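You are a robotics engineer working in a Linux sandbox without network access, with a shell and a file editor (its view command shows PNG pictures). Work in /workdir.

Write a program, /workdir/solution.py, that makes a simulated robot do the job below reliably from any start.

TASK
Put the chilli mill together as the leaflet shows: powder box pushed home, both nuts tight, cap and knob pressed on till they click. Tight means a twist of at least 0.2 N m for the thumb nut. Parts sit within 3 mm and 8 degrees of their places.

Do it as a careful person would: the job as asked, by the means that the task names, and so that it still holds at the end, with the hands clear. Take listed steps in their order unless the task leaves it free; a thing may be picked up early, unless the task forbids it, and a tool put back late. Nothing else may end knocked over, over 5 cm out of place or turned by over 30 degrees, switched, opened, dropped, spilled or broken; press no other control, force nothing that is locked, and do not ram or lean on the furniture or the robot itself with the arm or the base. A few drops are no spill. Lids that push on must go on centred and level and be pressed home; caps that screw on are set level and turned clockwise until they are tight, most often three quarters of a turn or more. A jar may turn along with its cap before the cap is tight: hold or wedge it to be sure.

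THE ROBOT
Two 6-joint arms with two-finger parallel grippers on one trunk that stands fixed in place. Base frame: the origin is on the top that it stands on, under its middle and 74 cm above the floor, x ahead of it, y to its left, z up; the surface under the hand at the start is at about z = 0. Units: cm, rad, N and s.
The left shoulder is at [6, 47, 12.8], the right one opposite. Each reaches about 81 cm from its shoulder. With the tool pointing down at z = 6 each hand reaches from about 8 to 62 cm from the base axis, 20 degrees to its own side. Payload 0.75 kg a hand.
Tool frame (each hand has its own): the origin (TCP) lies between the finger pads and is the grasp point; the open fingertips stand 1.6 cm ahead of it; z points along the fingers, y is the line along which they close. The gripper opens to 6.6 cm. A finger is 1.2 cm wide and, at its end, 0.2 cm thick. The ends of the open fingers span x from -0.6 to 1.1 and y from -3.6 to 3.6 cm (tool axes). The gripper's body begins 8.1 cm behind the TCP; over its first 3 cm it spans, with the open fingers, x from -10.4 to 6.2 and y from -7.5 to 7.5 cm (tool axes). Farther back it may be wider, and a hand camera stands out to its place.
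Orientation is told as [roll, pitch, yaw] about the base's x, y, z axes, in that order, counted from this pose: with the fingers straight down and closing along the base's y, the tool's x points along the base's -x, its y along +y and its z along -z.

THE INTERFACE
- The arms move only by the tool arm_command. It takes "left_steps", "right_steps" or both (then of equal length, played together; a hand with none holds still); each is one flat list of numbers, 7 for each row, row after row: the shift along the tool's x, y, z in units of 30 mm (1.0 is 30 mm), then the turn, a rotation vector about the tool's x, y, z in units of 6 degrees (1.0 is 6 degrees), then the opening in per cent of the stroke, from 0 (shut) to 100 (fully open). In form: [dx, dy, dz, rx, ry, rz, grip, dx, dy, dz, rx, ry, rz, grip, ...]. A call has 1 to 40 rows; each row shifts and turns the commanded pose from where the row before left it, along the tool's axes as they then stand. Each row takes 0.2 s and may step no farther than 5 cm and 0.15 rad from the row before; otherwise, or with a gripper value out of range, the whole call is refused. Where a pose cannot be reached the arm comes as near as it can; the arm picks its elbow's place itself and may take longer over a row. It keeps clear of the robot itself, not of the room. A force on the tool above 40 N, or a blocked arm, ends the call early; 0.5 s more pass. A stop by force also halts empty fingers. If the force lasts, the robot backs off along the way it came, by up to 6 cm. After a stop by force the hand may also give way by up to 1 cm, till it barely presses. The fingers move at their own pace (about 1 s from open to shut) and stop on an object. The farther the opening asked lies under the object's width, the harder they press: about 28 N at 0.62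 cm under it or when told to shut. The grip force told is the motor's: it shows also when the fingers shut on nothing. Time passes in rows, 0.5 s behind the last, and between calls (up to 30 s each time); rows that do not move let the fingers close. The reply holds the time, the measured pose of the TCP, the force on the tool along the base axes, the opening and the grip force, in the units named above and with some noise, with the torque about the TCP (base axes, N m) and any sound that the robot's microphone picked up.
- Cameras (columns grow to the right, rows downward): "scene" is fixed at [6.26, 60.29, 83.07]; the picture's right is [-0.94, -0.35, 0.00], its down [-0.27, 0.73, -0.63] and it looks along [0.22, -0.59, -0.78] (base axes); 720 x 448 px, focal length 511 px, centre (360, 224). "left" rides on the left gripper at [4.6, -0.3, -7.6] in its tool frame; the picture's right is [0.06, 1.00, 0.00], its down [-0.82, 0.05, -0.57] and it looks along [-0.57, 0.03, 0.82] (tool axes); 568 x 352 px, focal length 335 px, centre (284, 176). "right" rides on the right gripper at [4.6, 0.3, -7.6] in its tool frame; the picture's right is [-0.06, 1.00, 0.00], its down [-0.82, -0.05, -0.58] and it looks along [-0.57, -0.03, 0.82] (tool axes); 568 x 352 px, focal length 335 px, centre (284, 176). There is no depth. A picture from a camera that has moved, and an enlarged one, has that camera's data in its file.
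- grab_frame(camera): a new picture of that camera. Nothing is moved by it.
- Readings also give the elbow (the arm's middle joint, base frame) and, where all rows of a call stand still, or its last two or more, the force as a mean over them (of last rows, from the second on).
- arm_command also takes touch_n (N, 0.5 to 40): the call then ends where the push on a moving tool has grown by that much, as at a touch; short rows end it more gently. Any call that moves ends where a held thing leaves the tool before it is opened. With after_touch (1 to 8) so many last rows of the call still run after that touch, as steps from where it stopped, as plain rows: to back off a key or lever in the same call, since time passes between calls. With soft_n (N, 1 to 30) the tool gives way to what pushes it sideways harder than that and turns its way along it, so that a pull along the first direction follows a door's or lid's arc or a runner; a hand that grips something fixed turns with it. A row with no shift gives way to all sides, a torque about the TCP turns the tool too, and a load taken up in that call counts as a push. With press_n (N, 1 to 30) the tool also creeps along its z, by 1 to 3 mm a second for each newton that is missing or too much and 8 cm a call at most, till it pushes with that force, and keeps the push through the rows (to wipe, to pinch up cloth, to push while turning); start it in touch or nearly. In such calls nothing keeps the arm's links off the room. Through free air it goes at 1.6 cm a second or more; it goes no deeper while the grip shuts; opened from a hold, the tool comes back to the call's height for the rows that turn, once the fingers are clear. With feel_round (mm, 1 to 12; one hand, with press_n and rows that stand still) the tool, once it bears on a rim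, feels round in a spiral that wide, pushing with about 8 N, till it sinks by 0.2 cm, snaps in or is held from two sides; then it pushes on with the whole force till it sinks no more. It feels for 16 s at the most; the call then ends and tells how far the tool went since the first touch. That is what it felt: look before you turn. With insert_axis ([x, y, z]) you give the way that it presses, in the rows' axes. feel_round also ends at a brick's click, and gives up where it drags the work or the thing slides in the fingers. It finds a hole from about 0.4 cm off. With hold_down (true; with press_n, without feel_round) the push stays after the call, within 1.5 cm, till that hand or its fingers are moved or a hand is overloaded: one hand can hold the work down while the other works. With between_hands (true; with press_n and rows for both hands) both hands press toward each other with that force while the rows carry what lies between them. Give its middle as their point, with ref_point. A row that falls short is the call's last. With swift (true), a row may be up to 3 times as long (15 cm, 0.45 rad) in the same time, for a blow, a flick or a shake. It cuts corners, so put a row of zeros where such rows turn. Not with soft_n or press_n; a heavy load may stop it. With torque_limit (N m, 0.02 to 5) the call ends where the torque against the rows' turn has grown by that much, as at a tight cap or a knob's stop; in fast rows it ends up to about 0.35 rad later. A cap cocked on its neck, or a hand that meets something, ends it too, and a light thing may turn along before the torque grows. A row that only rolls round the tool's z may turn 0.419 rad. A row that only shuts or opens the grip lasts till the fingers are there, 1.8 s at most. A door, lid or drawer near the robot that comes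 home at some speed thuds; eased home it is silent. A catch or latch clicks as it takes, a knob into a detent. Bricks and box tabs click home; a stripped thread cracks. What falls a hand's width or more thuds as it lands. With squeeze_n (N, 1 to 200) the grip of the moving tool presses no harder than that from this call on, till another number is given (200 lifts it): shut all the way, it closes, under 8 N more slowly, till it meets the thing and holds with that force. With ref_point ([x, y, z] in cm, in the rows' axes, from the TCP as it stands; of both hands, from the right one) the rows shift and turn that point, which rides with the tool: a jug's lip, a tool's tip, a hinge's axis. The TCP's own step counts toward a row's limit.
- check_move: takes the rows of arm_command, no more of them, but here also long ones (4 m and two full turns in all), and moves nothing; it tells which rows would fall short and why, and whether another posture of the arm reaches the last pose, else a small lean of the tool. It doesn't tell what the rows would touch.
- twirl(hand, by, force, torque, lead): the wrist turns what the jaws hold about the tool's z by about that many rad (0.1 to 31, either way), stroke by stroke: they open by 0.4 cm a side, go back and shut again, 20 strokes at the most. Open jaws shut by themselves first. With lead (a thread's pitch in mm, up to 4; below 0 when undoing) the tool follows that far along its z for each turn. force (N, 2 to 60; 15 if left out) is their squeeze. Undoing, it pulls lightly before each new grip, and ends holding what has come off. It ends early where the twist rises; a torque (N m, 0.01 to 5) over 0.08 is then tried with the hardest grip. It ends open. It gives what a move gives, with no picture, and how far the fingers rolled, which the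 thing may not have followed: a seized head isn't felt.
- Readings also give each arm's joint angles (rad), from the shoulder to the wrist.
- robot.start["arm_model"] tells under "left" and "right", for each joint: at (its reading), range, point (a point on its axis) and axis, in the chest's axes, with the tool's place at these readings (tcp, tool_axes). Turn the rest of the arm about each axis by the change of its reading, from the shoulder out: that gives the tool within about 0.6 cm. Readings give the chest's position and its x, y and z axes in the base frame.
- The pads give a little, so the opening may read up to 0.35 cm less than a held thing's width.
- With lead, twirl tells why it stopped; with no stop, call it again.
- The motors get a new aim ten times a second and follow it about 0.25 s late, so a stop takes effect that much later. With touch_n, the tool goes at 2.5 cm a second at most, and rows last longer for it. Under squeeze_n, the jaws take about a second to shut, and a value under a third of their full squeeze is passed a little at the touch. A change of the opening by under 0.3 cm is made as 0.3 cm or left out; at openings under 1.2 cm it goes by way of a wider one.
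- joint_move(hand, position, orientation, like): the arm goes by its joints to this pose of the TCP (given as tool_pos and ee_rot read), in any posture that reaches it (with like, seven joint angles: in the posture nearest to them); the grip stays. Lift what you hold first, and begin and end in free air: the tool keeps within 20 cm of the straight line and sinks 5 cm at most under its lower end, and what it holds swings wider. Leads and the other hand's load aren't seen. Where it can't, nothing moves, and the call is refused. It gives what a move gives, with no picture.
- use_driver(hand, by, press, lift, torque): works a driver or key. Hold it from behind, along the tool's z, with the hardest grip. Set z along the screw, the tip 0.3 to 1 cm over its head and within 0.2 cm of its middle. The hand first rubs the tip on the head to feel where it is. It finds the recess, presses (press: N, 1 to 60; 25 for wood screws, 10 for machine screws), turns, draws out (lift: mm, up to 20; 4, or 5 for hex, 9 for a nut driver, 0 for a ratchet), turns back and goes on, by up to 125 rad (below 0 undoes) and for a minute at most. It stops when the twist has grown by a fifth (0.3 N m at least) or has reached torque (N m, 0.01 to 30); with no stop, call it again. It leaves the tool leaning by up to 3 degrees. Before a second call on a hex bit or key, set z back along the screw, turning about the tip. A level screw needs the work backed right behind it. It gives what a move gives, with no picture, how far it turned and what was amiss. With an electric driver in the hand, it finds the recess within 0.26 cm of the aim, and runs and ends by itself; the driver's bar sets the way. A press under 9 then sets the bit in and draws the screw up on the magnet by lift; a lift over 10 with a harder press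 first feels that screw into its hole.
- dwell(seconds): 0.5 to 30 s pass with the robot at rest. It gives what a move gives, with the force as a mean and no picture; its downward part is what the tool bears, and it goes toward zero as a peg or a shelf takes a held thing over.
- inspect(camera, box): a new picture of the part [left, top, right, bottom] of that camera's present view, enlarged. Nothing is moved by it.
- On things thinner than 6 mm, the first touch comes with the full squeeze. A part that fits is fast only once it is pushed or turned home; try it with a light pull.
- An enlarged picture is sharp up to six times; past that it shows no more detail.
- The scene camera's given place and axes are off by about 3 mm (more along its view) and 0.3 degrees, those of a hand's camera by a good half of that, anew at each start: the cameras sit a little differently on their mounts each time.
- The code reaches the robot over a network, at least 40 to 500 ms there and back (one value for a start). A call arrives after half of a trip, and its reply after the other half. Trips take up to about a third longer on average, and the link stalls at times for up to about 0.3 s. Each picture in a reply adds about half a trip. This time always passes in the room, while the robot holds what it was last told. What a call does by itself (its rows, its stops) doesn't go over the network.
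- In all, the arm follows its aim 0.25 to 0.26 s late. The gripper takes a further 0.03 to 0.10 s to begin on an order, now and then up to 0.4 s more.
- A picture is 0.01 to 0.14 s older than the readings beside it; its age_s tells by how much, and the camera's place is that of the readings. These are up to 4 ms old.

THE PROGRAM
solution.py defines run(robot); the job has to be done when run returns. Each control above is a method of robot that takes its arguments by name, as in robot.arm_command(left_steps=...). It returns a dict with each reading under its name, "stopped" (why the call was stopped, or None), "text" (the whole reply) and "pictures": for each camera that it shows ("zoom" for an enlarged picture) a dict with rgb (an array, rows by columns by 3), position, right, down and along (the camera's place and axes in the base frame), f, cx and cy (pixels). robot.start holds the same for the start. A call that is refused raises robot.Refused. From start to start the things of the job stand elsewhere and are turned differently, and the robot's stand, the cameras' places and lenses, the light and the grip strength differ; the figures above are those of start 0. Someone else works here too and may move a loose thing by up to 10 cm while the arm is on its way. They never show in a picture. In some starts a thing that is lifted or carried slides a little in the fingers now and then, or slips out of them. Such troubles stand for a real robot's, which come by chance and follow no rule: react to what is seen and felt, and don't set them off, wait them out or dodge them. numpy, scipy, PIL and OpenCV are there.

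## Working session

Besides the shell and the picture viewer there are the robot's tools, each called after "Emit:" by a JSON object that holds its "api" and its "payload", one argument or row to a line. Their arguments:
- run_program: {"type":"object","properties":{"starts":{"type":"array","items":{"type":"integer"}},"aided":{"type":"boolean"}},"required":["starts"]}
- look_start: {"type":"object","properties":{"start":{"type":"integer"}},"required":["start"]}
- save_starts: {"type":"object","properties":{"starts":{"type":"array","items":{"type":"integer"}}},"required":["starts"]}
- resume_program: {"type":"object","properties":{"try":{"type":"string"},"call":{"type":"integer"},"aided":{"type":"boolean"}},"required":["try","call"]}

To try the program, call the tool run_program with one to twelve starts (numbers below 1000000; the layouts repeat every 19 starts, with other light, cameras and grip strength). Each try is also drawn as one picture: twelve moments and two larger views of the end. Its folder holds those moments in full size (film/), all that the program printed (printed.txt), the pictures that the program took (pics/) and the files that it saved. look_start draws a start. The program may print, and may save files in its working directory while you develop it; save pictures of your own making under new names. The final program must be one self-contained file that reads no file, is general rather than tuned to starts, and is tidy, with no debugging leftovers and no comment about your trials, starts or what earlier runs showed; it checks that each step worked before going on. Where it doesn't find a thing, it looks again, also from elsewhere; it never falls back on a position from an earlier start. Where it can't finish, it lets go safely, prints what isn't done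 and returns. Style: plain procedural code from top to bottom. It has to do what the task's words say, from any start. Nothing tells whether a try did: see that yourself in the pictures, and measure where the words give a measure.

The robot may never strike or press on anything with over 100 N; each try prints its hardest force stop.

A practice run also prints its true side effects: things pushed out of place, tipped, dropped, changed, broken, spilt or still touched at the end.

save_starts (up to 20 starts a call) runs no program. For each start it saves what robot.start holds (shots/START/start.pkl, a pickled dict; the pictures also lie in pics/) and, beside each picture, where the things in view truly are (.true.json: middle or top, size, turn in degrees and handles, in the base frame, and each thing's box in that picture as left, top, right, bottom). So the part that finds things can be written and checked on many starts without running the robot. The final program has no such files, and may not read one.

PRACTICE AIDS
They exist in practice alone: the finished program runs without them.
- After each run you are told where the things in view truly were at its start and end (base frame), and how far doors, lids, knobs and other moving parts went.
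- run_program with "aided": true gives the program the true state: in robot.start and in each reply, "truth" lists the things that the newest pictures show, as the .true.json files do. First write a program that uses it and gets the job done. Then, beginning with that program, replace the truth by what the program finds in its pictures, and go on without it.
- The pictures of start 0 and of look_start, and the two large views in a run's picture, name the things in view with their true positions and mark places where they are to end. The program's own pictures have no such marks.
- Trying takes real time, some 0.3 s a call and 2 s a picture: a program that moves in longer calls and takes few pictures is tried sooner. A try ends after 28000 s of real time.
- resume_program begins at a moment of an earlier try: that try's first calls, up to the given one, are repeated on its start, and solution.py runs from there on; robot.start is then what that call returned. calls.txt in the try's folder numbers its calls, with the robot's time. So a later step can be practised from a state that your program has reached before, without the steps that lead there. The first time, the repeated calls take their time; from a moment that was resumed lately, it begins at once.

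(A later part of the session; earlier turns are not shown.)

```bash
cd /workdir && cat src/00* src/10* src/20* src/30* 2>/dev/null
```

```text
import cv2
import numpy as np
from scipy.interpolate import CubicSpline
from scipy.spatial.transform import Rotation

# ---------------------------------------------------------------- geometry

UP = np.array([0.0, 0.0, 1.0])


def turn(vector):
    return Rotation.from_rotvec(vector).as_matrix()


def turn_of(matrix):
    return Rotation.from_matrix(matrix).as_rotvec()


def frame(origin=(0, 0, 0), axes=None, yaw=0.0):
    pose = np.eye(4)
    pose[:3, :3] = turn(yaw * UP) if axes is None else axes
    pose[:3, 3] = origin
    return pose


def inverse(pose):
    return frame(-pose[:3, :3].T @ pose[:3, 3], pose[:3, :3].T)


def carry(pose, points):
    return np.asarray(points, float) @ pose[:3, :3].T + pose[:3, 3]


def shifted(pose, shift):
    return frame(shift) @ pose


def twisted(pose, twist):
    """The pose shifted by twist[:3] and turned about its own origin by twist[3:]."""
    return frame(pose[:3, 3] + twist[:3], turn(twist[3:]) @ pose[:3, :3])


def twist_between(first, second):
    return np.r_[second[:3, 3] - first[:3, 3], turn_of(second[:3, :3] @ first[:3, :3].T)]


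def yaw_of(pose):
    return np.arctan2(pose[1, 0] - pose[0, 1], pose[0, 0] + pose[1, 1])


def tilt_of(pose):
    return np.arccos(np.clip(abs(pose[2, 2]), 0, 1))


def upright(pose):
    return pose[2, 2] > 0.7


def wrap(angle, period=2 * np.pi):
    return (angle + period / 2) % period - period / 2


def heading(angle):
    return np.array([np.cos(angle), np.sin(angle), 0.0])


def unit(vector):
    return vector / (np.linalg.norm(vector, axis=-1, keepdims=True) + 1e-12)


def cross_matrix(v):
    return np.array([[0, -v[2], v[1]], [v[2], 0, -v[0]], [-v[1], v[0], 0]])


def square_up(axes):
    u, _, v = np.linalg.svd(axes)
    return u @ v


def lever(arm):
    """Maps a twist about one point to the same motion told about a point `arm` farther on."""
    matrix = np.eye(6)
    matrix[:3, 3:] = -cross_matrix(arm)
    return matrix


def spread(shift, angle):
    """Covariance of a twist from its standard deviations, one or three for each half."""
    return np.diag(np.r_[np.broadcast_to(shift, 3), np.broadcast_to(angle, 3)] ** 2.0)


# ---------------------------------------------------------------- the parts, in cm, each in its own frame

# Tints: the least step in lightness, redness and yellowness that a material makes against plain ground.
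STEEL = (0, 0, 0)
RED = (0, 0.5, 0)
BRASS = (0, 0, 0.4)
WOOD = (0, 0.2, 0)
BLACK = (-0.4, 0, 0)
CREAM = (0.3, 0, 0)


def block(low, high, tint, weight=1.0, foot=True):
    corners = np.array([low, high], float)
    return {"corners": corners, "place": np.eye(4), "middle": corners.mean(0), "tint": tint, "weight": weight, "foot": foot}


def lathe(profile, rims, tint, at=(0, 0), weight=1.0, smooth=False):
    """A turned solid: (radius, height) points up its outside and down its inside; `rims` are the sharp ones."""
    profile = np.array(profile, float)
    solid = {"profile": profile, "rims": list(rims), "place": frame((*at, 0)), "middle": profile[:, 1].mean() * UP,
             "tint": tint, "weight": weight}
    if smooth:
        outside = profile[:profile[:, 1].argmax() + 1]
        length = np.r_[0, np.cumsum(np.linalg.norm(np.diff(outside, axis=0), axis=1))]
        solid["curve"] = CubicSpline(length, outside)(np.linspace(0, length[-1], 400))
    return solid


def circle(radius, height, at=(0, 0), weight=1.0):
    return lathe([(radius, height)], [0], STEEL, at, weight)


def placed(shape, pose):
    return [dict(solid, place=pose @ solid["place"]) for solid in shape]


POST_X, POST_TOP, PLATE_TOP, FACE_Y, PIN_X = 5.6, 13.85, 8.6, -5.5, 7.0
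TRAY_FLOOR, TRAY_RIM = 0.4, 1.4

SHAPES = {
    "mill": [block((-7.5, -6.5, 0.4), (7.5, 6.5, 1.6), RED, 0.15),
             block((-6.6, -5.5, 1.6), (6.6, 5.5, 7.8), WOOD, 0.4),
             block((-6.9, -5.8, 7.8), (6.9, 5.8, PLATE_TOP), RED),
             circle(2.15, PLATE_TOP + 0.01)]
            + [lathe([(0.65, PLATE_TOP), (0.65, POST_TOP), (0.28, POST_TOP), (0.28, 15.7), (0, 15.7)], [0, 1], STEEL, (x, 0))
               for x in (-POST_X, POST_X)],
    "tray": [block((-14, -15.5, 0.0), (14, 15.5, 1.2), CREAM)],
    "box": [block((-3.6, -3.6, 0), (3.6, 5.8, 0.4), WOOD, 0.0),
            block((-3.6, -3.6, 0), (-3.2, 5.8, 3.5), WOOD),
            block((3.2, -3.6, 0), (3.6, 5.8, 3.5), WOOD),
            block((-3.6, 5.4, 0), (3.6, 5.8, 3.5), WOOD),
            block((-3.6, -3.6, 0), (3.6, -3.15, 3.5), WOOD, 0.3),
            block((-4.2, -4.2, 0), (4.2, -3.55, 3.97), (-0.3, 0.2, 0)),
            *placed([lathe([(0.48, 0), (0.48, 0.8), (0.89, 0.9), (0.89, 1.75), (0.7, 1.95), (0, 1.95)], [3, 4], BRASS)],
                    frame((0, -4.2, 2.05), turn([np.pi / 2, 0, 0])))],
    "spindle": [lathe([(0.4, 0), (0.4, 1.6)], [], STEEL, weight=0.0),
                lathe([(0, 1.6), (1.42, 1.6), (1.3, 2.3), (0.62, 3.7), (0, 3.7)], [1], BLACK),
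                lathe([(0.45, 3.7), (0.45, 10.4), (0, 10.4)], [0, 1], STEEL),
                block((-0.31, -0.31, 10.4), (0.31, 0.31, 12.0), STEEL),
                lathe([(0.29, 12.0), (0.29, 13.3), (0.2, 13.4), (0, 13.4)], [1], STEEL)],
    "ring": [lathe([(2.1, 0), (2.1, 2.1), (1.57, 2.1), (1.6, 0)], [0, 1, 2, 3], BLACK)],
    "hopper": [lathe([(2.5, 0), (2.5, 1.2), (2.95, 1.8), (3.46, 2.4), (3.81, 3.2), (4.05, 4.0), (4.25, 4.8), (4.05, 4.8),
                      (3.6, 3.2), (3.2, 2.4), (2.2, 1.3), (2.2, 0)], [0, 6, 7], BRASS)],
    "bar": [block((-6.7, -1.2, 0), (6.7, 1.2, 0.7), RED), circle(0.49, 0.71)]
           + [circle(0.35, 0.71, (x, 0)) for x in (-POST_X, POST_X)],
    "nut": [lathe([(0.7, 0), (0.7, 0.4), (1.3, 0.4), (1.3, 1.35), (1.25, 1.4), (0.32, 1.4), (0.32, 0)], [2, 3, 5], BRASS)],
    "spacer": [lathe([(0.95, 0), (0.95, 1.95), (0.5, 1.95)], [0, 1], STEEL),
               lathe([(0.5, 1.95), (0.5, 0), (0, 0)], [0], BLACK)],
    "crank": [block((-1.1, -1, 0), (1.1, 1, 1.55), BLACK),
              block((1.1, -1, 0.1), (8.0, 1, 0.68), BLACK),
              block((-0.34, -0.34, 1.55), (0.34, 0.34, 1.56), BLACK, 0.6),
              lathe([(0.35, 0.68), (0.35, 2.62), (0.27, 2.7), (0, 2.7)], [1], STEEL, (PIN_X, 0))],
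    "cap": [lathe([(0.9, 0), (0.9, 0.7), (0.9, 1.3), (0.8, 1.7), (0.5, 1.9), (0, 2.0)], [0], STEEL, smooth=True)],
    "knob": [lathe([(0.93, 0), (0.85, 0.5), (0.91, 1), (1.07, 1.5), (1.25, 2), (1.34, 2.5), (1.23, 3), (0.85, 3.37), (0, 3.5)],
                   [0], WOOD, smooth=True)],
}
SHAPES["stand"] = [block((-2.5, -2.5, -0.4), (2.5, 2.5, 1.6), WOOD)] + SHAPES["spindle"]

# How a part may lie after a fall: its roll about its own x, and for each such roll the places to pinch it and its widths
# there, along that x and across it, where the fingers can take it so.
TUMBLES = {
    "spindle": {1.67: ([frame((0, 0, z)) for z in (7.5, 5.2, 9.7)], 0.9, None)},
    "ring": {np.pi / 2: ([frame((0, 0, 1.05))], 4.2, 2.1)},
    "hopper": {1.22: ([frame((4.0 * side, 0, 4.1), turn([0, 0.27 * side, 0])) for side in (-1, 1)], 0.25, None)},
    "nut": {np.pi / 2: ([frame((0, 0, 0.9))], 2.6, 1.4), np.pi: ([frame((0, 0, 0.6))], 2.6, None)},
    "spacer": {np.pi / 2: ([frame((0, 0, 1.0))], 1.9, 1.95)},
    "crank": {np.pi / 2: ([frame((PIN_X, 0, 1.8))], 0.7, None), -np.pi / 2: ([frame((PIN_X, 0, 1.8))], 0.7, None),
              np.pi: ([frame((0, 0, 0.6))], None, 2.0)},
    "cap": {np.pi / 2: ([frame((0, 0, 0.9))], 1.8, 2.0)},
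    "knob": {1.41: ([frame((0, 0, 2.4))], 2.65, 3.5)},
}

# Paints: bounds on lightness, redness and yellowness, counted from the tray's, and the share of a part that has them.
RED_PAINT = ((-9, 0.45, -0.2), (9, 9, 0.3), 0.4)
BRASS_PAINT = ((-9, 0.05, 0.45), (9, 0.8, 9), 0.5)
WOOD_PAINT = ((-9, 0.12, 0.08), (9, 0.45, 0.45), 0.6)
PAINTS = {
    "mill": RED_PAINT, "bar": RED_PAINT, "hopper": BRASS_PAINT, "nut": BRASS_PAINT,
    "box": WOOD_PAINT, "stand": WOOD_PAINT, "knob": WOOD_PAINT,
    "tray": ((-0.6, -0.1, -0.1), (0.6, 0.1, 0.1), 0.5),
    "spindle": ((-9, -0.14, -0.2), (9, 0.14, 0.12), 0.4),
    "ring": ((-1.4, -0.14, -0.2), (-0.3, 0.08, 0.03), 0.6),
    "spacer": ((-0.45, -0.1, -0.08), (0.6, 0.08, 0.08), 0.5),
    "crank": ((-9, -0.14, -0.2), (-0.65, 0.12, 0.1), 0.6),
    "cap": ((-0.2, -0.18, -0.3), (9, 0.03, -0.055), 0.1),
}

# Where each part belongs, in the mill's frame: its front is -y and the crank points to the back.
SEATS = {
    "box": frame((0, FACE_Y + 3.6, 1.6)),
    "spindle": frame((0, 0, 6.2)),
    "ring": frame((0, 0, 7.8)),
    "hopper": frame((0, 0, PLATE_TOP)),
    "bar": frame((0, 0, POST_TOP)),
    "first nut": frame((-POST_X, 0, POST_TOP + 0.7)),
    "second nut": frame((POST_X, 0, POST_TOP + 0.7)),
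    "spacer": frame((0, 0, POST_TOP + 0.7)),
    "crank": frame((0, 0, 16.6), yaw=np.pi / 2),
    "cap": frame((0, 0, 18.15)),
    "knob": frame((0, PIN_X, 17.3)),
}


# ---------------------------------------------------------------- fitting shapes to pictures

def make_view(picture, camera):
    """A picture prepared for fitting; `camera` is its true pose as far as it is known."""
    rgb = cv2.GaussianBlur(picture["rgb"].astype(np.float32), (0, 0), 0.8)
    log = np.log(rgb + 14.0)
    red, green, blue = log[..., 0], log[..., 1], log[..., 2]
    tones = np.dstack([(red + green + blue) / 3, 1.3 * (red - green), green - blue])
    grain = np.median(np.abs(tones[2:] - tones[:-2]).reshape(-1, 3), axis=0)
    return {"rgb": picture["rgb"], "tones": tones, "camera": camera, "f": picture["f"],
            "centre": np.array([picture["cx"], picture["cy"]]),
            "scale": (0.012 + 2.0 * grain).astype(np.float32),
            "covered": np.zeros(rgb.shape[:2], np.uint8), "maps": {}}


def project(view, points):
    seen = carry(inverse(view["camera"]), points)
    return view["centre"] + view["f"] * seen[..., :2] / np.maximum(seen[..., 2:], 0.5)


def rays(view, pixels):
    flat = (np.asarray(pixels, float) - view["centre"]) / view["f"]
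    return unit(np.concatenate([flat, np.ones(flat.shape[:-1] + (1,))], -1) @ view["camera"][:3, :3].T)


def on_level(view, pixels, height):
    eye, ray = view["camera"][:3, 3], rays(view, pixels)
    return eye + ray * (height - eye[2]) / np.minimum(ray[..., 2:], -0.02)


def sample(image, pixels):
    at = (pixels - 0.5).astype(np.float32)
    return cv2.remap(image, at[..., 0], at[..., 1], cv2.INTER_LINEAR, borderMode=cv2.BORDER_REPLICATE)


def in_sight(view, pixels, margin=3):
    height, width = view["covered"].shape
    inside = np.all((pixels > margin) & (pixels < [width - margin, height - margin]), axis=-1)
    at = np.clip(pixels, 0, [width - 1, height - 1]).astype(int)
    return inside & (view["covered"][at[..., 1], at[..., 0]] == 0)


def first_hit(solids, origin, directions):
    """For each ray from `origin`: how far it gets, and the index of the solid that stops it."""
    far = np.full(len(directions), np.inf)
    which = np.full(len(directions), -1)
    with np.errstate(all="ignore"):
        for index, solid in enumerate(solids):
            eye, ways = carry(inverse(solid["place"]), origin), directions @ solid["place"][:3, :3]
            if "corners" in solid:
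                a, b = (solid["corners"][0] - eye) / ways, (solid["corners"][1] - eye) / ways
                enter, leave = np.minimum(a, b).max(1), np.maximum(a, b).min(1)
                reach = np.where((leave > enter) & (enter > 0), enter, np.inf)
            elif len(solid["profile"]) > 1:
                (r0, z0), (r1, z1) = solid["profile"][:-1].T[:, :, None], solid["profile"][1:].T[:, :, None]
                t = (z0 - eye[2]) / ways[:, 2]
                radius = np.hypot(eye[0] + t * ways[:, 0], eye[1] + t * ways[:, 1])
                flat = (z0 == z1) & (t > 0) & (radius > np.minimum(r0, r1)) & (radius < np.maximum(r0, r1))
                reach = np.where(flat, t, np.inf).min(0)
                slope = (r1 - r0) / (z1 - z0)
                here, growth = r0 + slope * (eye[2] - z0), slope * ways[:, 2]
                a = ways[:, 0] ** 2 + ways[:, 1] ** 2 - growth ** 2
                b = ways[:, :2] @ eye[:2] - here * growth
                root = np.sqrt(b * b - a * (eye[:2] @ eye[:2] - here ** 2))
                for t in ((-b - root) / a, (-b + root) / a):
                    z = eye[2] + t * ways[:, 2]
                    wall = (t > 0) & (z > np.minimum(z0, z1)) & (z < np.maximum(z0, z1))
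                    reach = np.minimum(reach, np.where(wall, t, np.inf).min(0))
            else:
                continue
            which = np.where(reach < far, index, which)
            far = np.minimum(far, reach)
    return far, which


def edges_of(solid, eye, step):
    """Points on a solid's sharp edges and on its outline as seen from `eye`, with their tangents."""
    points, tangents = [np.zeros((0, 3))], [np.zeros((0, 3))]
    eye = carry(inverse(solid["place"]), eye)

    def line(a, b):
        count = max(1, int(round(np.linalg.norm(b - a) / step)))
        points.append(a + (np.arange(count)[:, None] + 0.5) / count * (b - a))
        tangents.append(np.tile(unit(b - a), (count, 1)))

    if "corners" in solid:
        corners = solid["corners"]
        for axis in range(3):
            for u, v in ((0, 0), (0, 1), (1, 0), (1, 1)):
                pick = np.roll([0, u, v], axis)
                a = corners[pick, [0, 1, 2]]
                b = a.copy()
                b[axis] = corners[1, axis]
                if solid["foot"] or axis == 2 or pick[2] == 1:
                    line(a, b)
    else:
        for radius, z in solid["profile"][solid["rims"]]:
            angles = np.linspace(0, 2 * np.pi, max(12, int(2 * np.pi * radius / step)), endpoint=False)
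            out = np.stack([np.cos(angles), np.sin(angles), 0 * angles], 1)
            points.append(radius * out + z * UP)
            tangents.append(np.cross(UP, out))
        distance, bearing = np.hypot(eye[0], eye[1]) + 1e-9, np.arctan2(eye[1], eye[0])
        curve = solid.get("curve", solid["profile"])
        low, high = curve[:-1], curve[1:]
        rise = np.maximum(high[:, 1] - low[:, 1], 1e-9)
        cosine = (low[:, 0] + (high[:, 0] - low[:, 0]) / rise * (eye[2] - low[:, 1])) / distance
        shown = (rise > 1e-6) & (np.abs(cosine) < 1)
        for side in (-1, 1):
            angles = bearing + side * np.arccos(cosine[shown])
            out = np.stack([np.cos(angles), np.sin(angles), 0 * angles], 1)
            ends = [end[shown, :1] * out + end[shown, 1:] * UP for end in (low, high)]
            if "curve" in solid:
                way = np.cumsum(np.linalg.norm(np.diff(ends[0], axis=0, prepend=ends[0][:1]), axis=1))
                spaced = np.unique(way // step, return_index=True)[1]
                points.append(ends[0][spaced])
                tangents.append(unit(np.cross(np.cross(np.cross(UP, out), ends[1] - ends[0]), ends[0] - eye))[spaced])
            else:
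                for a, b in zip(*ends):
                    line(a, b)
    return carry(solid["place"], np.vstack(points)), np.vstack(tangents) @ solid["place"][:3, :3].T


def surface(shape, pose):
    return carry(pose, np.vstack([edges_of(solid, eye, 0.6)[0] for solid in shape for eye in ((90, 0, 0), (0, 90, 0))]))


def visible_edges(view, shape, pose, others=(), gap=6.0, framed=True):
    """The shape's edge points that the view should show, some `gap` pixels apart."""
    eye = view["camera"][:3, 3]
    near = carry(inverse(pose), eye)
    points, tangents, weights = [], [], []
    for solid in shape:
        if solid["weight"] > 0:
            p, t = edges_of(solid, near, gap * np.linalg.norm(near - carry(solid["place"], solid["middle"])) / view["f"])
            points.append(p)
            tangents.append(t)
            weights.append(np.full(len(p), solid["weight"]))
    points, tangents, weights = carry(pose, np.vstack(points)), np.vstack(tangents) @ pose[:3, :3].T, np.concatenate(weights)
    pixels = project(view, points)
    along = project(view, points + 0.01 * tangents) - pixels
    distance = np.linalg.norm(points - eye, axis=1)
    weights = weights * np.clip(np.linalg.norm(along, axis=1) * distance / (0.01 * view["f"]), 0, 1)
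    keep = (in_sight(view, pixels) | (not framed)) & ((points - eye) @ view["camera"][:3, 2] > 2.0)
    points, pixels, distance, weights = points[keep], pixels[keep], distance[keep], weights[keep]
    normals = unit(along[keep])[:, ::-1] * [1, -1]
    sides = [rays(view, pixels + side * normals) for side in (-1.2, 1.2)]
    far, which = zip(*[first_hit(shape, near, way @ pose[:3, :3]) for way in sides])
    keep = np.maximum(*far) > distance - 0.15 - 5 * distance / view["f"]
    for other, place in others:
        for way in sides:
            keep &= first_hit(other, carry(inverse(place), eye), way @ place[:3, :3])[0] > distance - 0.3
    tints = np.array([solid["tint"] for solid in shape] + [STEEL], float)
    contrast = tints[which[1]] - tints[which[0]]
    weights = weights * np.where((which[0] == which[1]) & np.isclose(far[0], far[1], atol=0.5), 0.6, 1.0)
    return {"points": points[keep], "pixels": pixels[keep], "normals": normals[keep],
            "weights": weights[keep], "contrast": contrast[keep]}


def pixel_motion(view, points, origin):
    """How each point's pixel moves with a twist about `origin`."""
    axes = view["camera"][:3, :3]
    seen = (points - view["camera"][:3, 3]) @ axes
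    by_shift = (axes.T[None, :2] - (seen[:, :2] / seen[:, 2:])[:, :, None] * axes[:, 2]) * (view["f"] / seen[:, 2])[:, None, None]
    return np.concatenate([by_shift, np.cross((points - origin)[:, None], by_shift)], 2)


def edge_maps(view, blur):
    """Edge strength for eight directions, and each tone's slope, both widened by `blur` pixels."""
    if blur not in view["maps"]:
        shrink = max(1, blur // 2)
        tones = view["tones"] / view["scale"]
        tones = cv2.resize(tones, None, fx=1 / min(shrink, 2), fy=1 / min(shrink, 2), interpolation=cv2.INTER_AREA)
        gx, gy = cv2.Sobel(tones, -1, 1, 0, scale=0.25), cv2.Sobel(tones, -1, 0, 1, scale=0.25)
        xx, xy, yy = (gx * gx).sum(2), (gx * gy).sum(2), (gy * gy).sum(2)
        free = cv2.resize(view["covered"], xx.shape[::-1], interpolation=cv2.INTER_NEAREST) == 0
        size = (view["covered"].shape[1] // shrink, view["covered"].shape[0] // shrink)
        strength = []
        for angle in np.arange(8) * np.pi / 8:
            c, s = float(np.cos(angle)), float(np.sin(angle))
            power = np.maximum((c * c - 3 * s * s) * xx + 8 * c * s * xy + (s * s - 3 * c * c) * yy, 0)
            layer = cv2.resize(free * power / (power + 6), size, interpolation=cv2.INTER_AREA)
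            layer = cv2.GaussianBlur(layer, (0, 0), 0.6 * blur / shrink)
            strength.append((layer - cv2.GaussianBlur(layer, (0, 0), 2.5 * blur / shrink + 2)) * (0.8 + 0.4 * blur))
        soft = cv2.GaussianBlur(cv2.resize(view["tones"], size, interpolation=cv2.INTER_AREA), (0, 0), 0.7 * blur / shrink)
        slopes = [cv2.Sobel(soft, -1, dx, 1 - dx, scale=0.3 * blur / shrink) for dx in (1, 0)]
        view["maps"][blur] = (np.array(strength), slopes, shrink)
    return view["maps"][blur]


def match(view, edges, pixels, blur):
    """How well the edges fit the picture if they lie at `pixels` (one row per trial)."""
    strength, slopes, shrink = edge_maps(view, blur)
    column = np.clip((pixels[..., 0] / shrink).astype(int), 0, strength.shape[2] - 1)
    row = np.clip((pixels[..., 1] / shrink).astype(int), 0, strength.shape[1] - 1)
    normals = edges["normals"]
    direction = np.round(np.arctan2(normals[:, 1], normals[:, 0]) * 8 / np.pi).astype(int) % 8
    score = np.minimum(strength[direction, row, column], 1.0)
    for tone in range(3):
        told = np.flatnonzero(edges["contrast"][:, tone])
        at = row[:, told], column[:, told], tone
        step = slopes[0][at] * normals[told, 0] + slopes[1][at] * normals[told, 1]
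        score[:, told] += np.clip(step / edges["contrast"][told, tone], -0.5, 1.0)
    return np.where(in_sight(view, pixels), score, 0.15) @ edges["weights"] / (edges["weights"].sum() + 1e-9)


def search(views, shape, pose, doubt, others):
    """The best pose within the doubt, by drawing ever narrower clouds of trials."""
    random = np.random.default_rng(0)
    guess, cloud, precision = pose, doubt, np.linalg.inv(doubt)
    for stage in range(9):
        if stage % 3 == 0:
            shown = [(view, visible_edges(view, shape, pose, others(view), gap=9.0)) for view in views]
            shown = [(view, {key: value[::len(value) // 220 + 1] for key, value in edges.items()}, pose)
                     for view, edges in shown if len(edges["points"]) >= 8]
        twists = random.normal(size=(2500 if stage == 0 else 700, 6)) @ np.linalg.cholesky(cloud).T * 1.2
        away = twists + twist_between(guess, pose)
        score, widest = -0.006 * np.einsum("ni,ij,nj->n", away, precision, away), 0.0
        for view, edges, then in shown:
            points = carry(pose @ inverse(then), edges["points"])
            motion = pixel_motion(view, points, pose[:3, 3])
            sway = np.sqrt(np.einsum("nij,jk,nik->", motion, cloud, motion) / len(motion))
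            moved = pose[:3, 3] + twists[:, None, :3] + (points - pose[:3, 3]) @ turn(twists[:, 3:]).transpose(0, 2, 1)
            score += match(view, edges, project(view, moved), 8 if sway > 22 else 4 if sway > 7 else 2) / len(shown)
            widest = max(widest, sway)
        if widest < 1.2:
            break
        best = twists[np.argsort(-score)[:20]]
        share = np.linspace(2, 0.2, 20)[:, None] / 22
        mean = (share * best).sum(0)
        cloud = 0.9 * (best - mean).T @ (share * (best - mean)) + 0.08 * cloud
        pose = twisted(pose, mean)
    return pose


def snap(view, edges, reach):
    """For each edge point: how far along its normal the picture's edge lies, and how clear it is."""
    offsets = np.arange(-reach - 1.5, reach + 1.6, 0.5)
    normals = edges["normals"]
    lines = edges["pixels"][:, None] + offsets[:, None] * normals[:, None]
    across = normals[:, None, ::-1] * [1, -1]
    profile = sum(sample(view["tones"], lines + side * across) for side in (-2.0, 0.0, 2.0)) / 3
    step = (profile[:, 4:] - profile[:, :-4]) / view["scale"]
    size = np.linalg.norm(step, axis=2)
    offsets = offsets[2:-2]
    agrees = np.einsum("nkt,nt->nk", step, unit(edges["contrast"])) / (size + 1e-6)
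    clear = size ** 2 / (size ** 2 + 5.0) * np.where(agrees < -0.3, 0.3, 1.0)
    peak = (size[:, 1:-1] >= size[:, 2:]) & (size[:, 1:-1] > size[:, :-2])
    merit = peak * (clear * (1 + 0.1 * np.log1p(size)) * np.exp(-0.8 * (offsets / reach) ** 2))[:, 1:-1]
    each, best = np.arange(len(size)), merit.argmax(1) + 1
    a, b, c = size[each, best - 1], size[each, best], size[each, best + 1]
    return offsets[best] + 0.25 * (a - c) / np.minimum(a - 2 * b + c, -1e-6), clear[each, best] * (merit.max(1) > 0)


def fit(views, shape, guess, doubt, others=lambda view: ()):
    """Fit a shape's pose to the edges in the views; tells the pose, its doubt and the share of edges found."""
    pose = search(views, shape, guess, doubt, others)
    precision = np.linalg.inv(doubt)
    for reach in (5, 4, 3, 2, 2):
        rows, misses, clear, weights = [], [], [], []
        for view in views:
            edges = visible_edges(view, shape, pose, others(view))
            if len(edges["points"]):
                miss, seen = snap(view, edges, reach)
                rows.append(np.einsum("ni,nij->nj", edges["normals"], pixel_motion(view, edges["points"], pose[:3, 3])))
                misses.append(miss)
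                clear.append(seen)
                weights.append(edges["weights"])
        if sum(len(miss) for miss in misses) < 8:
            return {"pose": guess, "doubt": doubt, "share": 0.0, "count": 0}
        rows, misses, clear, weights = np.vstack(rows), np.concatenate(misses), np.concatenate(clear), np.concatenate(weights)
        twist = np.zeros(6)
        for _ in range(4):
            trust = weights * clear / (1 + ((misses - rows @ twist) / (0.3 * reach)) ** 2) ** 2
            normal = rows.T @ (trust[:, None] * rows) + precision
            twist = np.linalg.solve(normal, rows.T @ (trust * misses) - precision @ twist_between(guess, pose))
        pose = twisted(pose, twist)
    found = weights * clear * (np.abs(misses - rows @ twist) < 1.0)
    return {"pose": pose, "doubt": np.linalg.inv(normal), "share": found.sum() / weights.sum(), "count": found.sum()}


def painted(view, paint):
    """The pixels whose tones, counted from the tray's, lie within the paint's bounds."""
    tones = view["tones"] - view["white"]
    return np.all((tones > paint[0]) & (tones < paint[1]), axis=2) & (view["covered"] == 0)


def scan(view, shape, paint, stance, yaws, allowed, count):
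    """The likeliest poses of a shape, turned from its stance by one of the yaws, wherever it is allowed."""
    outline = carry(stance, np.vstack([edges_of(solid, 30 * np.ones(3), 0.5)[0] for solid in shape]))
    middle, size = (outline.min(0) + outline.max(0)) / 2, np.ptp(outline[:, :2], axis=0).min()
    across = size * view["f"] / (view["camera"][2, 3] - middle[2])
    blur = 8 if across > 75 else 4 if across > 26 else 2
    height, width = view["covered"].shape
    pixels = np.mgrid[4:width:blur, 4:height:blur].reshape(2, -1).T
    share = cv2.blur(painted(view, paint).astype(np.float32), (int(across) + 1,) * 2)[pixels[:, 1], pixels[:, 0]]
    spots = on_level(view, pixels, middle[2])
    keep = allowed(spots) & (share > 0.3 * paint[2])
    spots, cells = spots[keep], (pixels[keep] // 120) @ [1, 10]
    trials = []
    for cell in np.unique(cells):
        here = spots[cells == cell]
        centre = np.median(here, axis=0)
        for yaw in yaws:
            pose = frame(centre, yaw=yaw) @ frame(-middle) @ stance
            edges = visible_edges(view, shape, pose, gap=blur + 2.0, framed=False)
            edges = {key: value[::len(edges["points"]) // 90 + 1] for key, value in edges.items()}
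            score = match(view, edges, project(view, edges["points"] + (here - centre)[:, None]), blur)
            trials += [(score[at], here[at], yaw, shifted(pose, here[at] - centre)) for at in np.argsort(-score)[:30]]
    best = []
    for trial in sorted(trials, key=lambda trial: -trial[0]):
        if len(best) < count and all(np.linalg.norm(trial[1] - kept[1]) > size / 2 or abs(wrap(trial[2] - kept[2])) > 0.6
                                     for kept in best):
            best.append(trial)
    return [trial[3] for trial in best]


def paint_share(view, shape, paint, pose):
    """How much of the shape's face in the view has its paint, as a share of what it should."""
    outline = visible_edges(view, shape, pose, framed=False)["pixels"]
    if not len(outline):
        return 0.0
    pixels = np.stack(np.meshgrid(*np.linspace(outline.min(0), outline.max(0), 32).T), -1).reshape(-1, 2)
    pixels = pixels[in_sight(view, pixels)]
    inside = first_hit(shape, carry(inverse(pose), view["camera"][:3, 3]), rays(view, pixels) @ pose[:3, :3])[1] >= 0
    column, row = pixels[inside].astype(int).T
    return min(1.0, painted(view, paint)[row, column].sum() / (paint[2] * inside.sum() + 1))


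def likeness(view, shape, pose, others=()):
    edges = visible_edges(view, shape, pose, others, gap=3.0, framed=False)
    return match(view, edges, edges["pixels"][None], 2)[0] if len(edges["points"]) else 0.0
```

```bash
cd /workdir && cat src/40* src/50*
```

```text
# ---------------------------------------------------------------- the arms

HANDS = ("left", "right")
JOINTS = [0, 1, 3, 4, 5, 6]
STROKE = 6.6                                # widest opening of the fingers
FINGERTIP = 1.75                            # how far the fingertips stand ahead of the TCP
WRIST, REACH = 20.0, 59.7                   # from the wrist to the TCP; from the shoulder to the wrist, kept off straight
SAG = 1.3                                   # how far under its way a loaded hand may pass
FINGERS_DOWN = np.diag([-1.0, 1.0, -1.0])
FRICTION = np.array([2.0, 17.0, 6.0, 3.5, 5.0, 2.5]) / 1000     # how far each joint trails its aim, in rad
FINE = np.array([0.7, 0, 0, 0, 0, 0])                           # how much of that a small correction allows for
RUBBING = np.array([0.8, 0, 0, 0.8, 0.8, 0.8])                  # and a rub, in which the arm keeps bearing down

state = {}


class Trouble(Exception):
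    """A step did not work."""


def insist(worked, otherwise):
    if not worked:
        raise Trouble(otherwise)


def other(hand):
    return "left" if hand == "right" else "right"


def set_up(robot):
    state.clear()
    state.update(robot=robot, reading=robot.start, fitted={}, things={}, arms={}, touches={}, upset=set(), watcher=None,
                 clicks=0, pops=0)
    chest = np.array(robot.start["chest position"])
    for hand in HANDS:
        model = robot.start["arm_model"][hand]
        points = np.array(model["point"])[JOINTS] + chest
        state["arms"][hand] = {
            "zero": np.array(model["at"])[JOINTS], "range": np.array(model["range"])[JOINTS], "points": points,
            "axes": unit(np.array(model["axis"])[JOINTS]), "shoulder": points[1],
            "tool": frame(np.array(model["tcp"]) + chest, square_up(np.array(model["tool_axes"]).T)),
            "lag": np.zeros(6), "opening": STROKE, "held": None,
            "white": np.zeros(3)}
    take_reading(robot.start)
    start_calibration()


def listen(reply):
    """Count the sounds of parts that click home or pop off."""
    heard = " ".join(line for line in reply["text"].split("\n") if line.startswith("heard"))
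    state["clicks"] += "snap" in heard or "click" in heard
    state["pops"] += "pop" in heard
    return reply


def take_reading(reply):
    state["reading"] = listen(reply)
    for hand, arm in state["arms"].items():
        axes = Rotation.from_euler("xyz", reply[hand + "_ee_rot"]).as_matrix() @ FINGERS_DOWN
        arm["joints"] = solve(hand, frame(reply[hand + "_tool_pos"], axes), np.array(reply[hand + "_joint angles"])[JOINTS])
        arm["width"] = reply[hand + "_width"]
    return reply


def forward(hand, joints):
    """The tool's pose at these joint angles, and the twist that each joint gives it."""
    arm = state["arms"][hand]
    pose, axes, points = np.eye(4), [], []
    for axis, point, spin in zip(arm["axes"], arm["points"], turn(arm["axes"] * (joints - arm["zero"])[:, None])):
        axes.append(pose[:3, :3] @ axis)
        points.append(carry(pose, point))
        pose = pose @ frame(point - spin @ point, spin)
    pose = pose @ arm["tool"]
    return pose, np.vstack([np.cross(axes, pose[:3, 3] - np.array(points)).T, np.transpose(axes)])


def solve(hand, goal, joints):
    """The joint angles near the given ones that bring the tool to the goal."""
    joints = np.array(joints, float)
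    for _ in range(40):
        pose, motion = forward(hand, joints)
        miss = twist_between(pose, goal)
        if np.abs(miss).max() < 1e-4:
            break
        step = np.linalg.solve(motion.T @ motion + 1e-5 * np.eye(6), motion.T @ miss)
        joints += step * min(1.0, 0.35 / np.abs(step).max())
    return joints


def bearing_from(hand, point):
    away = np.asarray(point)[:2] - state["arms"][hand]["shoulder"][:2]
    return np.arctan2(away[1], away[0])


def stretch(hand, pose):
    return np.linalg.norm(carry(pose, (0, 0, -WRIST)) - state["arms"][hand]["shoulder"])


def posture(hand, goal):
    """The elbow-up joint angles for a pose, or None where it is out of comfortable reach."""
    arm = state["arms"][hand]
    if not 17 < stretch(hand, goal) < REACH:
        return None
    seed = np.array([arm["axes"][0, 2] * bearing_from(hand, carry(goal, (0, 0, -WRIST))), 0.0, 1.6, 0.0, 1.4, 0.0])
    pose, motion = forward(hand, seed)
    seed[5] = turn_of(goal[:3, :3] @ pose[:3, :3].T) @ motion[3:, 5]
    joints = solve(hand, goal, seed)
    joints[5] = wrap(joints[5])
    inside = np.all((joints > arm["range"][:, 0] + 0.12) & (joints < arm["range"][:, 1] - 0.12))
    reached = np.abs(twist_between(forward(hand, joints)[0], goal)).max() < 0.01
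    return joints if inside and reached and abs(joints[3]) < 1.5 and joints[4] > 0.25 else None


def hand_pose(point, yaw, lean=0.0):
    """A tool pose whose camera looks toward `yaw`, with the fingers leaning that way from straight down."""
    return frame(point, turn(yaw * UP) @ turn([0, -lean, 0]) @ FINGERS_DOWN)


def facing(pose):
    return np.arctan2(-pose[0, 1], pose[1, 1])


def tool(hand):
    """Where the tool truly is, as far as it is known."""
    return forward(hand, state["arms"][hand]["joints"] + joint_offsets(hand))[0]


def joints_for(hand, goal, near):
    """The joint readings at which the tool is truly at the goal."""
    offsets = joint_offsets(hand)
    return solve(hand, goal, near + offsets) - offsets


def play(hand, path, opening=None, rest=0, allow=1.0, **options):
    """Take the arm through a list of joint readings, aiming past each by what friction holds back."""
    arm = state["arms"][hand]
    arm["opening"] = arm["opening"] if opening is None else opening
    grip = float(np.clip(100 * arm["opening"] / STROKE, 0, 100))
    began, lag = arm["joints"], arm["lag"]
    here, last, rows = forward(hand, began + lag)[0], began, []
    for joints in path:
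        moving = np.abs(joints - last) > 0.0008
        lag = lag + moving * allow * (np.sign(joints - last) * FRICTION - lag)
        last = np.where(moving, joints, last)
        there = forward(hand, joints + lag)[0]
        shift, spin = np.split(twist_between(np.eye(4), inverse(here) @ there), 2)
        count = int(max(np.linalg.norm(shift) / 4.9, np.linalg.norm(spin) / 0.148)) + 1
        for index in range(count):
            part = turn(-spin * index / count) @ shift / count
            rows.append([*(part / 3), *(np.degrees(spin) / count / 6), grip])
        here = there
    rows += [[0, 0, 0, 0, 0, 0, grip]] * rest
    for first in range(0, len(rows), 40):
        steps = [float(value) for row in rows[first:first + 40] for value in row]
        reply = take_reading(state["robot"].arm_command(**{hand + "_steps": steps}, **options))
        if reply["stopped"]:
            break
    if reply["stopped"] or "press_n" in options or "soft_n" in options:
        arm["lag"] = np.zeros(6)
    else:
        trailing = np.clip(last + lag - arm["joints"], -FRICTION, FRICTION)
        arm["lag"] = np.where(np.abs(arm["joints"] - began) > 0.03, lag, trailing)
    return reply


def ease(length, step):
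    """Shares of a way that starts and ends gently, with no step much over `step`."""
    count = int(length / step) + 1
    if count < 3:
        return np.arange(1, count + 1) / count
    speeds = np.r_[0.4, 0.8, np.ones(count - 2), 0.7, 0.3]
    return np.cumsum(speeds) / speeds.sum()


def follow(hand, poses, **options):
    arm = state["arms"][hand]
    path = [arm["joints"]]
    for pose in poses:
        path.append(joints_for(hand, pose, path[-1]))
    return play(hand, np.clip(path[1:], arm["range"][:, 0] + 0.03, arm["range"][:, 1] - 0.03), **options)


def line(start, goal, step=2.5):
    twist = twist_between(start, goal)
    length = max(np.linalg.norm(twist[:3]), 28 * np.linalg.norm(twist[3:]))
    return [twisted(start, share * twist) for share in ease(length, step)]


def slide(hand, goal, step=2.5, **options):
    """Move the tool straight to the goal."""
    return follow(hand, line(tool(hand), goal, step), **options)


def nudge(hand, poses, point, allow=FINE, give=0.015, **options):
    """Small, exact moves. The shoulder sticks when it turns back, so the tool tilts about `point` instead, up to `give`."""
    arm = state["arms"][hand]
    path = np.array([joints_for(hand, pose, arm["joints"]) for pose in poses])
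    moves = path[:, 1] - arm["joints"][1]
    if np.any(np.sign(moves) * arm["lag"][1] < FRICTION[1] / 2):
        pose, motion = forward(hand, arm["joints"] + joint_offsets(hand))
        axis = heading(bearing_from(hand, pose[:3, 3]) + np.pi / 2)
        tilting = np.linalg.solve(motion, np.r_[np.cross(pose[:3, :3] @ point, axis), axis])
        if np.abs(moves).max() < give * abs(tilting[1]):
            path -= np.outer(moves, tilting / tilting[1])
        else:
            allow = 1.0
    return play(hand, path, allow=allow, **options)


def creep(hand, goal, point=(0, 0, 0), way=-UP, gaps=(1.0, 0.6, 0.3, 0.0), within=0.05, give=0.015, beyond=np.inf):
    """Close in on the goal along `way` in short steps, each of which takes out what a point of the tool lies aside.

    The tool goes back only if it has come more than `beyond` past the goal, and gives up where it is held back.
    Tells how far it has ended short of the goal."""
    held_back = 0.0
    for step in range(len(gaps) + 4):
        now = tool(hand)
        miss = carry(goal, point) - carry(now, point)
        aside, spin = miss - (miss @ way) * way, twist_between(now, goal)[3:]
        if step >= len(gaps) and np.linalg.norm(aside) < within and -beyond < miss @ way < 0.12:
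            break
        ahead = miss @ way if miss @ way < -beyond else max(miss @ way - gaps[min(step, len(gaps) - 1)], 0.0)
        spin = spin * np.clip(1 - 0.006 / (np.linalg.norm(spin) + 1e-9), 0, 1)
        axes = turn(spin) @ now[:3, :3]
        nudge(hand, [frame(carry(now, point) + aside + ahead * way - axes @ point, axes)], point, give=give)
        held_back += ahead - (carry(tool(hand), point) - carry(now, point)) @ way
        if held_back > 1.3:
            break
    return (carry(goal, point) - carry(tool(hand), point)) @ way


def travel(hand, goal, level, opening=None, step=3.6):
    """Rise to `level`, swing round the shoulder to above the goal, and come down on it."""
    arm = state["arms"][hand]
    start, end = tool(hand), posture(hand, goal)
    if end is None:
        raise Trouble("the %s arm cannot reach where it has to go" % hand)
    begin = arm["joints"] + joint_offsets(hand)
    bearings = [bearing_from(hand, pose[:3, 3]) for pose in (start, goal)]
    radii = [np.linalg.norm((pose[:3, 3] - arm["shoulder"])[:2]) for pose in (start, goal)]
    heights = [max(level, pose[2, 3]) for pose in (start, goal)]
    way = np.hypot((bearings[1] - bearings[0]) * np.mean(radii), radii[1] - radii[0])
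    spin = np.abs(end - begin)[3:].max() + abs(end[0] - begin[0])
    poses = []
    for share in np.linspace(0, 1, int(max(way / 2, spin / 0.08)) + 2):
        point = arm["shoulder"] + np.interp(share, [0, 1], radii) * heading(np.interp(share, [0, 1], bearings))
        point[2] = np.interp(share, [0, 1], heights)
        poses.append(within_reach(hand, frame(point, forward(hand, begin + share * (end - begin))[0][:3, :3])))
    poses = [start] + poses + [goal]
    twists = [twist_between(a, b) for a, b in zip(poses, poses[1:])]
    marks = np.r_[0, np.cumsum([max(np.linalg.norm(t[:3]), 28 * np.linalg.norm(t[3:])) + 1e-6 for t in twists])]
    path = []
    for mark in ease(marks[-1], step) * marks[-1]:
        index = min(np.searchsorted(marks, mark), len(twists)) - 1
        path.append(twisted(poses[index], twists[index] * (mark - marks[index]) / (marks[index + 1] - marks[index])))
    reply = follow(hand, path, opening=opening)
    if reply["stopped"]:
        raise Trouble("the %s arm was stopped on its way: %s" % (hand, reply["stopped"]))


def set_fingers(hand, opening, **options):
    play(hand, [], opening=opening, rest=1, **options)
    return state["arms"][hand]["width"]


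def roll(hand, angle, opening, **options):
    """Set the fingers, then turn the last joint alone; clockwise seen from behind the tool."""
    arm = state["arms"][hand]
    arm["opening"], grip, count = opening, 100 * opening / STROKE, int(abs(angle) / 0.4) + 1
    steps = [0, 0, 0, 0, 0, 0, grip] + [0, 0, 0, 0, 0, float(np.degrees(angle) / count / 6), grip] * count
    reply = take_reading(state["robot"].arm_command(**{hand + "_steps": steps}, **options))
    if reply["stopped"]:
        arm["lag"] = np.zeros(6)
    return reply


def within_reach(hand, pose):
    """The pose, leaned toward the shoulder about the fingertips as far as it has to be, and then drawn in."""
    outward, tips = heading(bearing_from(hand, pose[:3, 3])), carry(pose, FINGERTIP * UP)
    lean = frame(tips, turn(0.01 * np.cross(outward, UP))) @ frame(-tips)
    for step in range(200):
        if stretch(hand, pose) < REACH - 0.3:
            break
        pose = lean @ pose if step < 20 else shifted(pose, -0.3 * outward)
    return pose


def relax(hand):
    """Give way to whatever pushes on the tool."""
    play(hand, [], rest=5, soft_n=1)


def draw(hand, shift, step):
    """Draw the hand that far off, going on where friction or the loss of a part has cut the way short."""
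    goal = within_reach(hand, shifted(tool(hand), shift))
    for _ in range(3):
        stopped = slide(hand, goal, step)["stopped"]
        if np.linalg.norm(tool(hand)[:3, 3] - goal[:3, 3]) < 0.7 or stopped and "left the tool" not in stopped:
            break


def let_go(hand, opening, away):
    """Open the fingers without a jerk and draw the hand off; tells where it let go."""
    relax(hand)
    release = tool(hand)
    set_fingers(hand, opening)
    state["arms"][hand]["held"] = None
    draw(hand, away, 2.0)
    return release


# ---------------------------------------------------------------- calibration

# The readings are off by an offset in each joint and in each hand camera's mount. A Kalman filter learns these,
# together with the mill's place (x, y, yaw), from every picture in which the mill is fitted.
SLOTS = {"left": 0, "right": 12, "mill": 24}


def start_calibration():
    arm = [0.02, 0.015, 0.015, 0.035, 0.035, 0.055] + [0.18] * 3 + [0.004] * 3
    state["mean"] = np.zeros(27)
    state["doubt"] = np.diag(np.array(arm * 2 + [10.0, 10.0, 1.0]) ** 2)


def joint_offsets(hand):
    return state["mean"][SLOTS[hand]:][:6]


def mill_place():
    x, y, yaw = state["mean"][SLOTS["mill"]:]
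    return frame((x, y, 0), yaw=yaw)


def set_mill_place(pose, shift, angle):
    span = slice(SLOTS["mill"], None)
    state["mean"][span] = pose[0, 3], pose[1, 3], yaw_of(pose)
    state["doubt"][span, :] = state["doubt"][:, span] = 0
    state["doubt"][span, span] = np.diag([shift, shift, angle]) ** 2


def camera_in_tool(view):
    return twisted(view["mount"], state["mean"][SLOTS[view["hand"]] + 6:][:6])


def aim_view(view):
    """Set the view's camera by the present calibration; tells how it moves with the calibration's numbers."""
    hand = view["hand"]
    pose, motion = forward(hand, view["joints"] + joint_offsets(hand))
    view.update(tool=pose, camera=pose @ camera_in_tool(view))
    rows = np.zeros((6, len(state["mean"])))
    rows[:, SLOTS[hand]:][:, :6] = lever(view["camera"][:3, 3] - pose[:3, 3]) @ motion
    rows[:, SLOTS[hand] + 6:][:, :6] = np.kron(np.eye(2), pose[:3, :3])
    return rows


def seeming_motion(view):
    """How the mill's seeming pose in the view depends on the calibration, and the doubt that is left beyond that."""
    reach = lever(mill_place()[:3, 3] - view["camera"][:3, 3])
    rows = -reach @ aim_view(view)
    rows[:, SLOTS["mill"]:] = np.eye(6)[:, [0, 1, 5]]
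    return rows, reach @ spread(0.08, 0.004) @ reach.T


def learn(view, found):
    """Fold one fitted pose of the mill into the calibration, and tell that pose anew."""
    in_camera = inverse(view["camera"]) @ found["pose"]
    before = state["mean"].copy()
    for _ in range(3):
        rows, noise = seeming_motion(view)
        miss = twist_between(mill_place(), view["camera"] @ in_camera) + rows @ (state["mean"] - before)
        gain = state["doubt"] @ rows.T @ np.linalg.inv(rows @ state["doubt"] @ rows.T + noise + 2 * found["doubt"])
        state["mean"] = before + gain @ miss
    state["doubt"] = state["doubt"] - gain @ rows @ state["doubt"]
    state["doubt"] = (state["doubt"] + state["doubt"].T) / 2
    aim_view(view)
    return view["camera"] @ in_camera


def look(hand, at=None, zoom=1.0):
    """A new view from a hand's camera, enlarged round the point `at` if asked."""
    if zoom > 1:
        whole = state["arms"][hand]["whole view"]
        whole["camera"] = tool(hand) @ camera_in_tool(whole)
        half = whole["centre"] / zoom
        middle = np.clip(project(whole, at), half, 2 * whole["centre"] - half)
        box = [float(value) for value in np.r_[middle - half, middle + half]]
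        return hand_view(hand, listen(state["robot"].inspect(camera=hand, box=box))["pictures"]["zoom"])
    return hand_view(hand, listen(state["robot"].grab_frame(camera=hand))["pictures"][hand])


def hand_view(hand, picture):
    """A hand camera's picture prepared for fitting, with the fingers blanked out."""
    arm = state["arms"][hand]
    told = frame(picture["position"], square_up(np.stack([picture[key] for key in ("right", "down", "along")], 1)))
    view = make_view(picture, told)
    read = forward(hand, arm["joints"])[0]
    arm.setdefault("whole view", {"hand": hand, "mount": inverse(read) @ told, "f": view["f"], "centre": view["centre"]})
    mount = arm["whole view"]["mount"]

    # The picture's place is newer than the last reading, but differs from it by a steady shift that is learned here.
    rows = np.hstack([read[:3, :3], np.eye(3)])
    arm["sums"] = arm.get("sums", 0) + rows.T @ np.c_[rows, told[:3, 3] - read[:3, 3]]
    place, shift = np.split(np.linalg.solve(arm["sums"][:, :6] + np.diag([0, 0, 0, 0.1, 0.1, 0.1]), arm["sums"][:, 6]), 2)
    arm["joints"] = solve(hand, shifted(told, -shift) @ inverse(frame(place, mount[:3, :3])), arm["joints"])

    view.update(hand=hand, mount=mount, joints=arm["joints"], white=arm["white"])
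    aim_view(view)
    for side in (-1, 1):
        edge = side * (arm["width"] / 2 - 0.15)
        outline = [(1.15, edge, 1.55), (-0.25, edge, 1.5), (-1.6, edge, -4.8), (-1.6, edge + 12 * side, -4.8),
                   (-0.5, edge + 12 * side, 0.4)]
        cv2.fillPoly(view["covered"], [project(view, carry(view["tool"], outline)).round().astype(np.int32)], 1)
    return view
```

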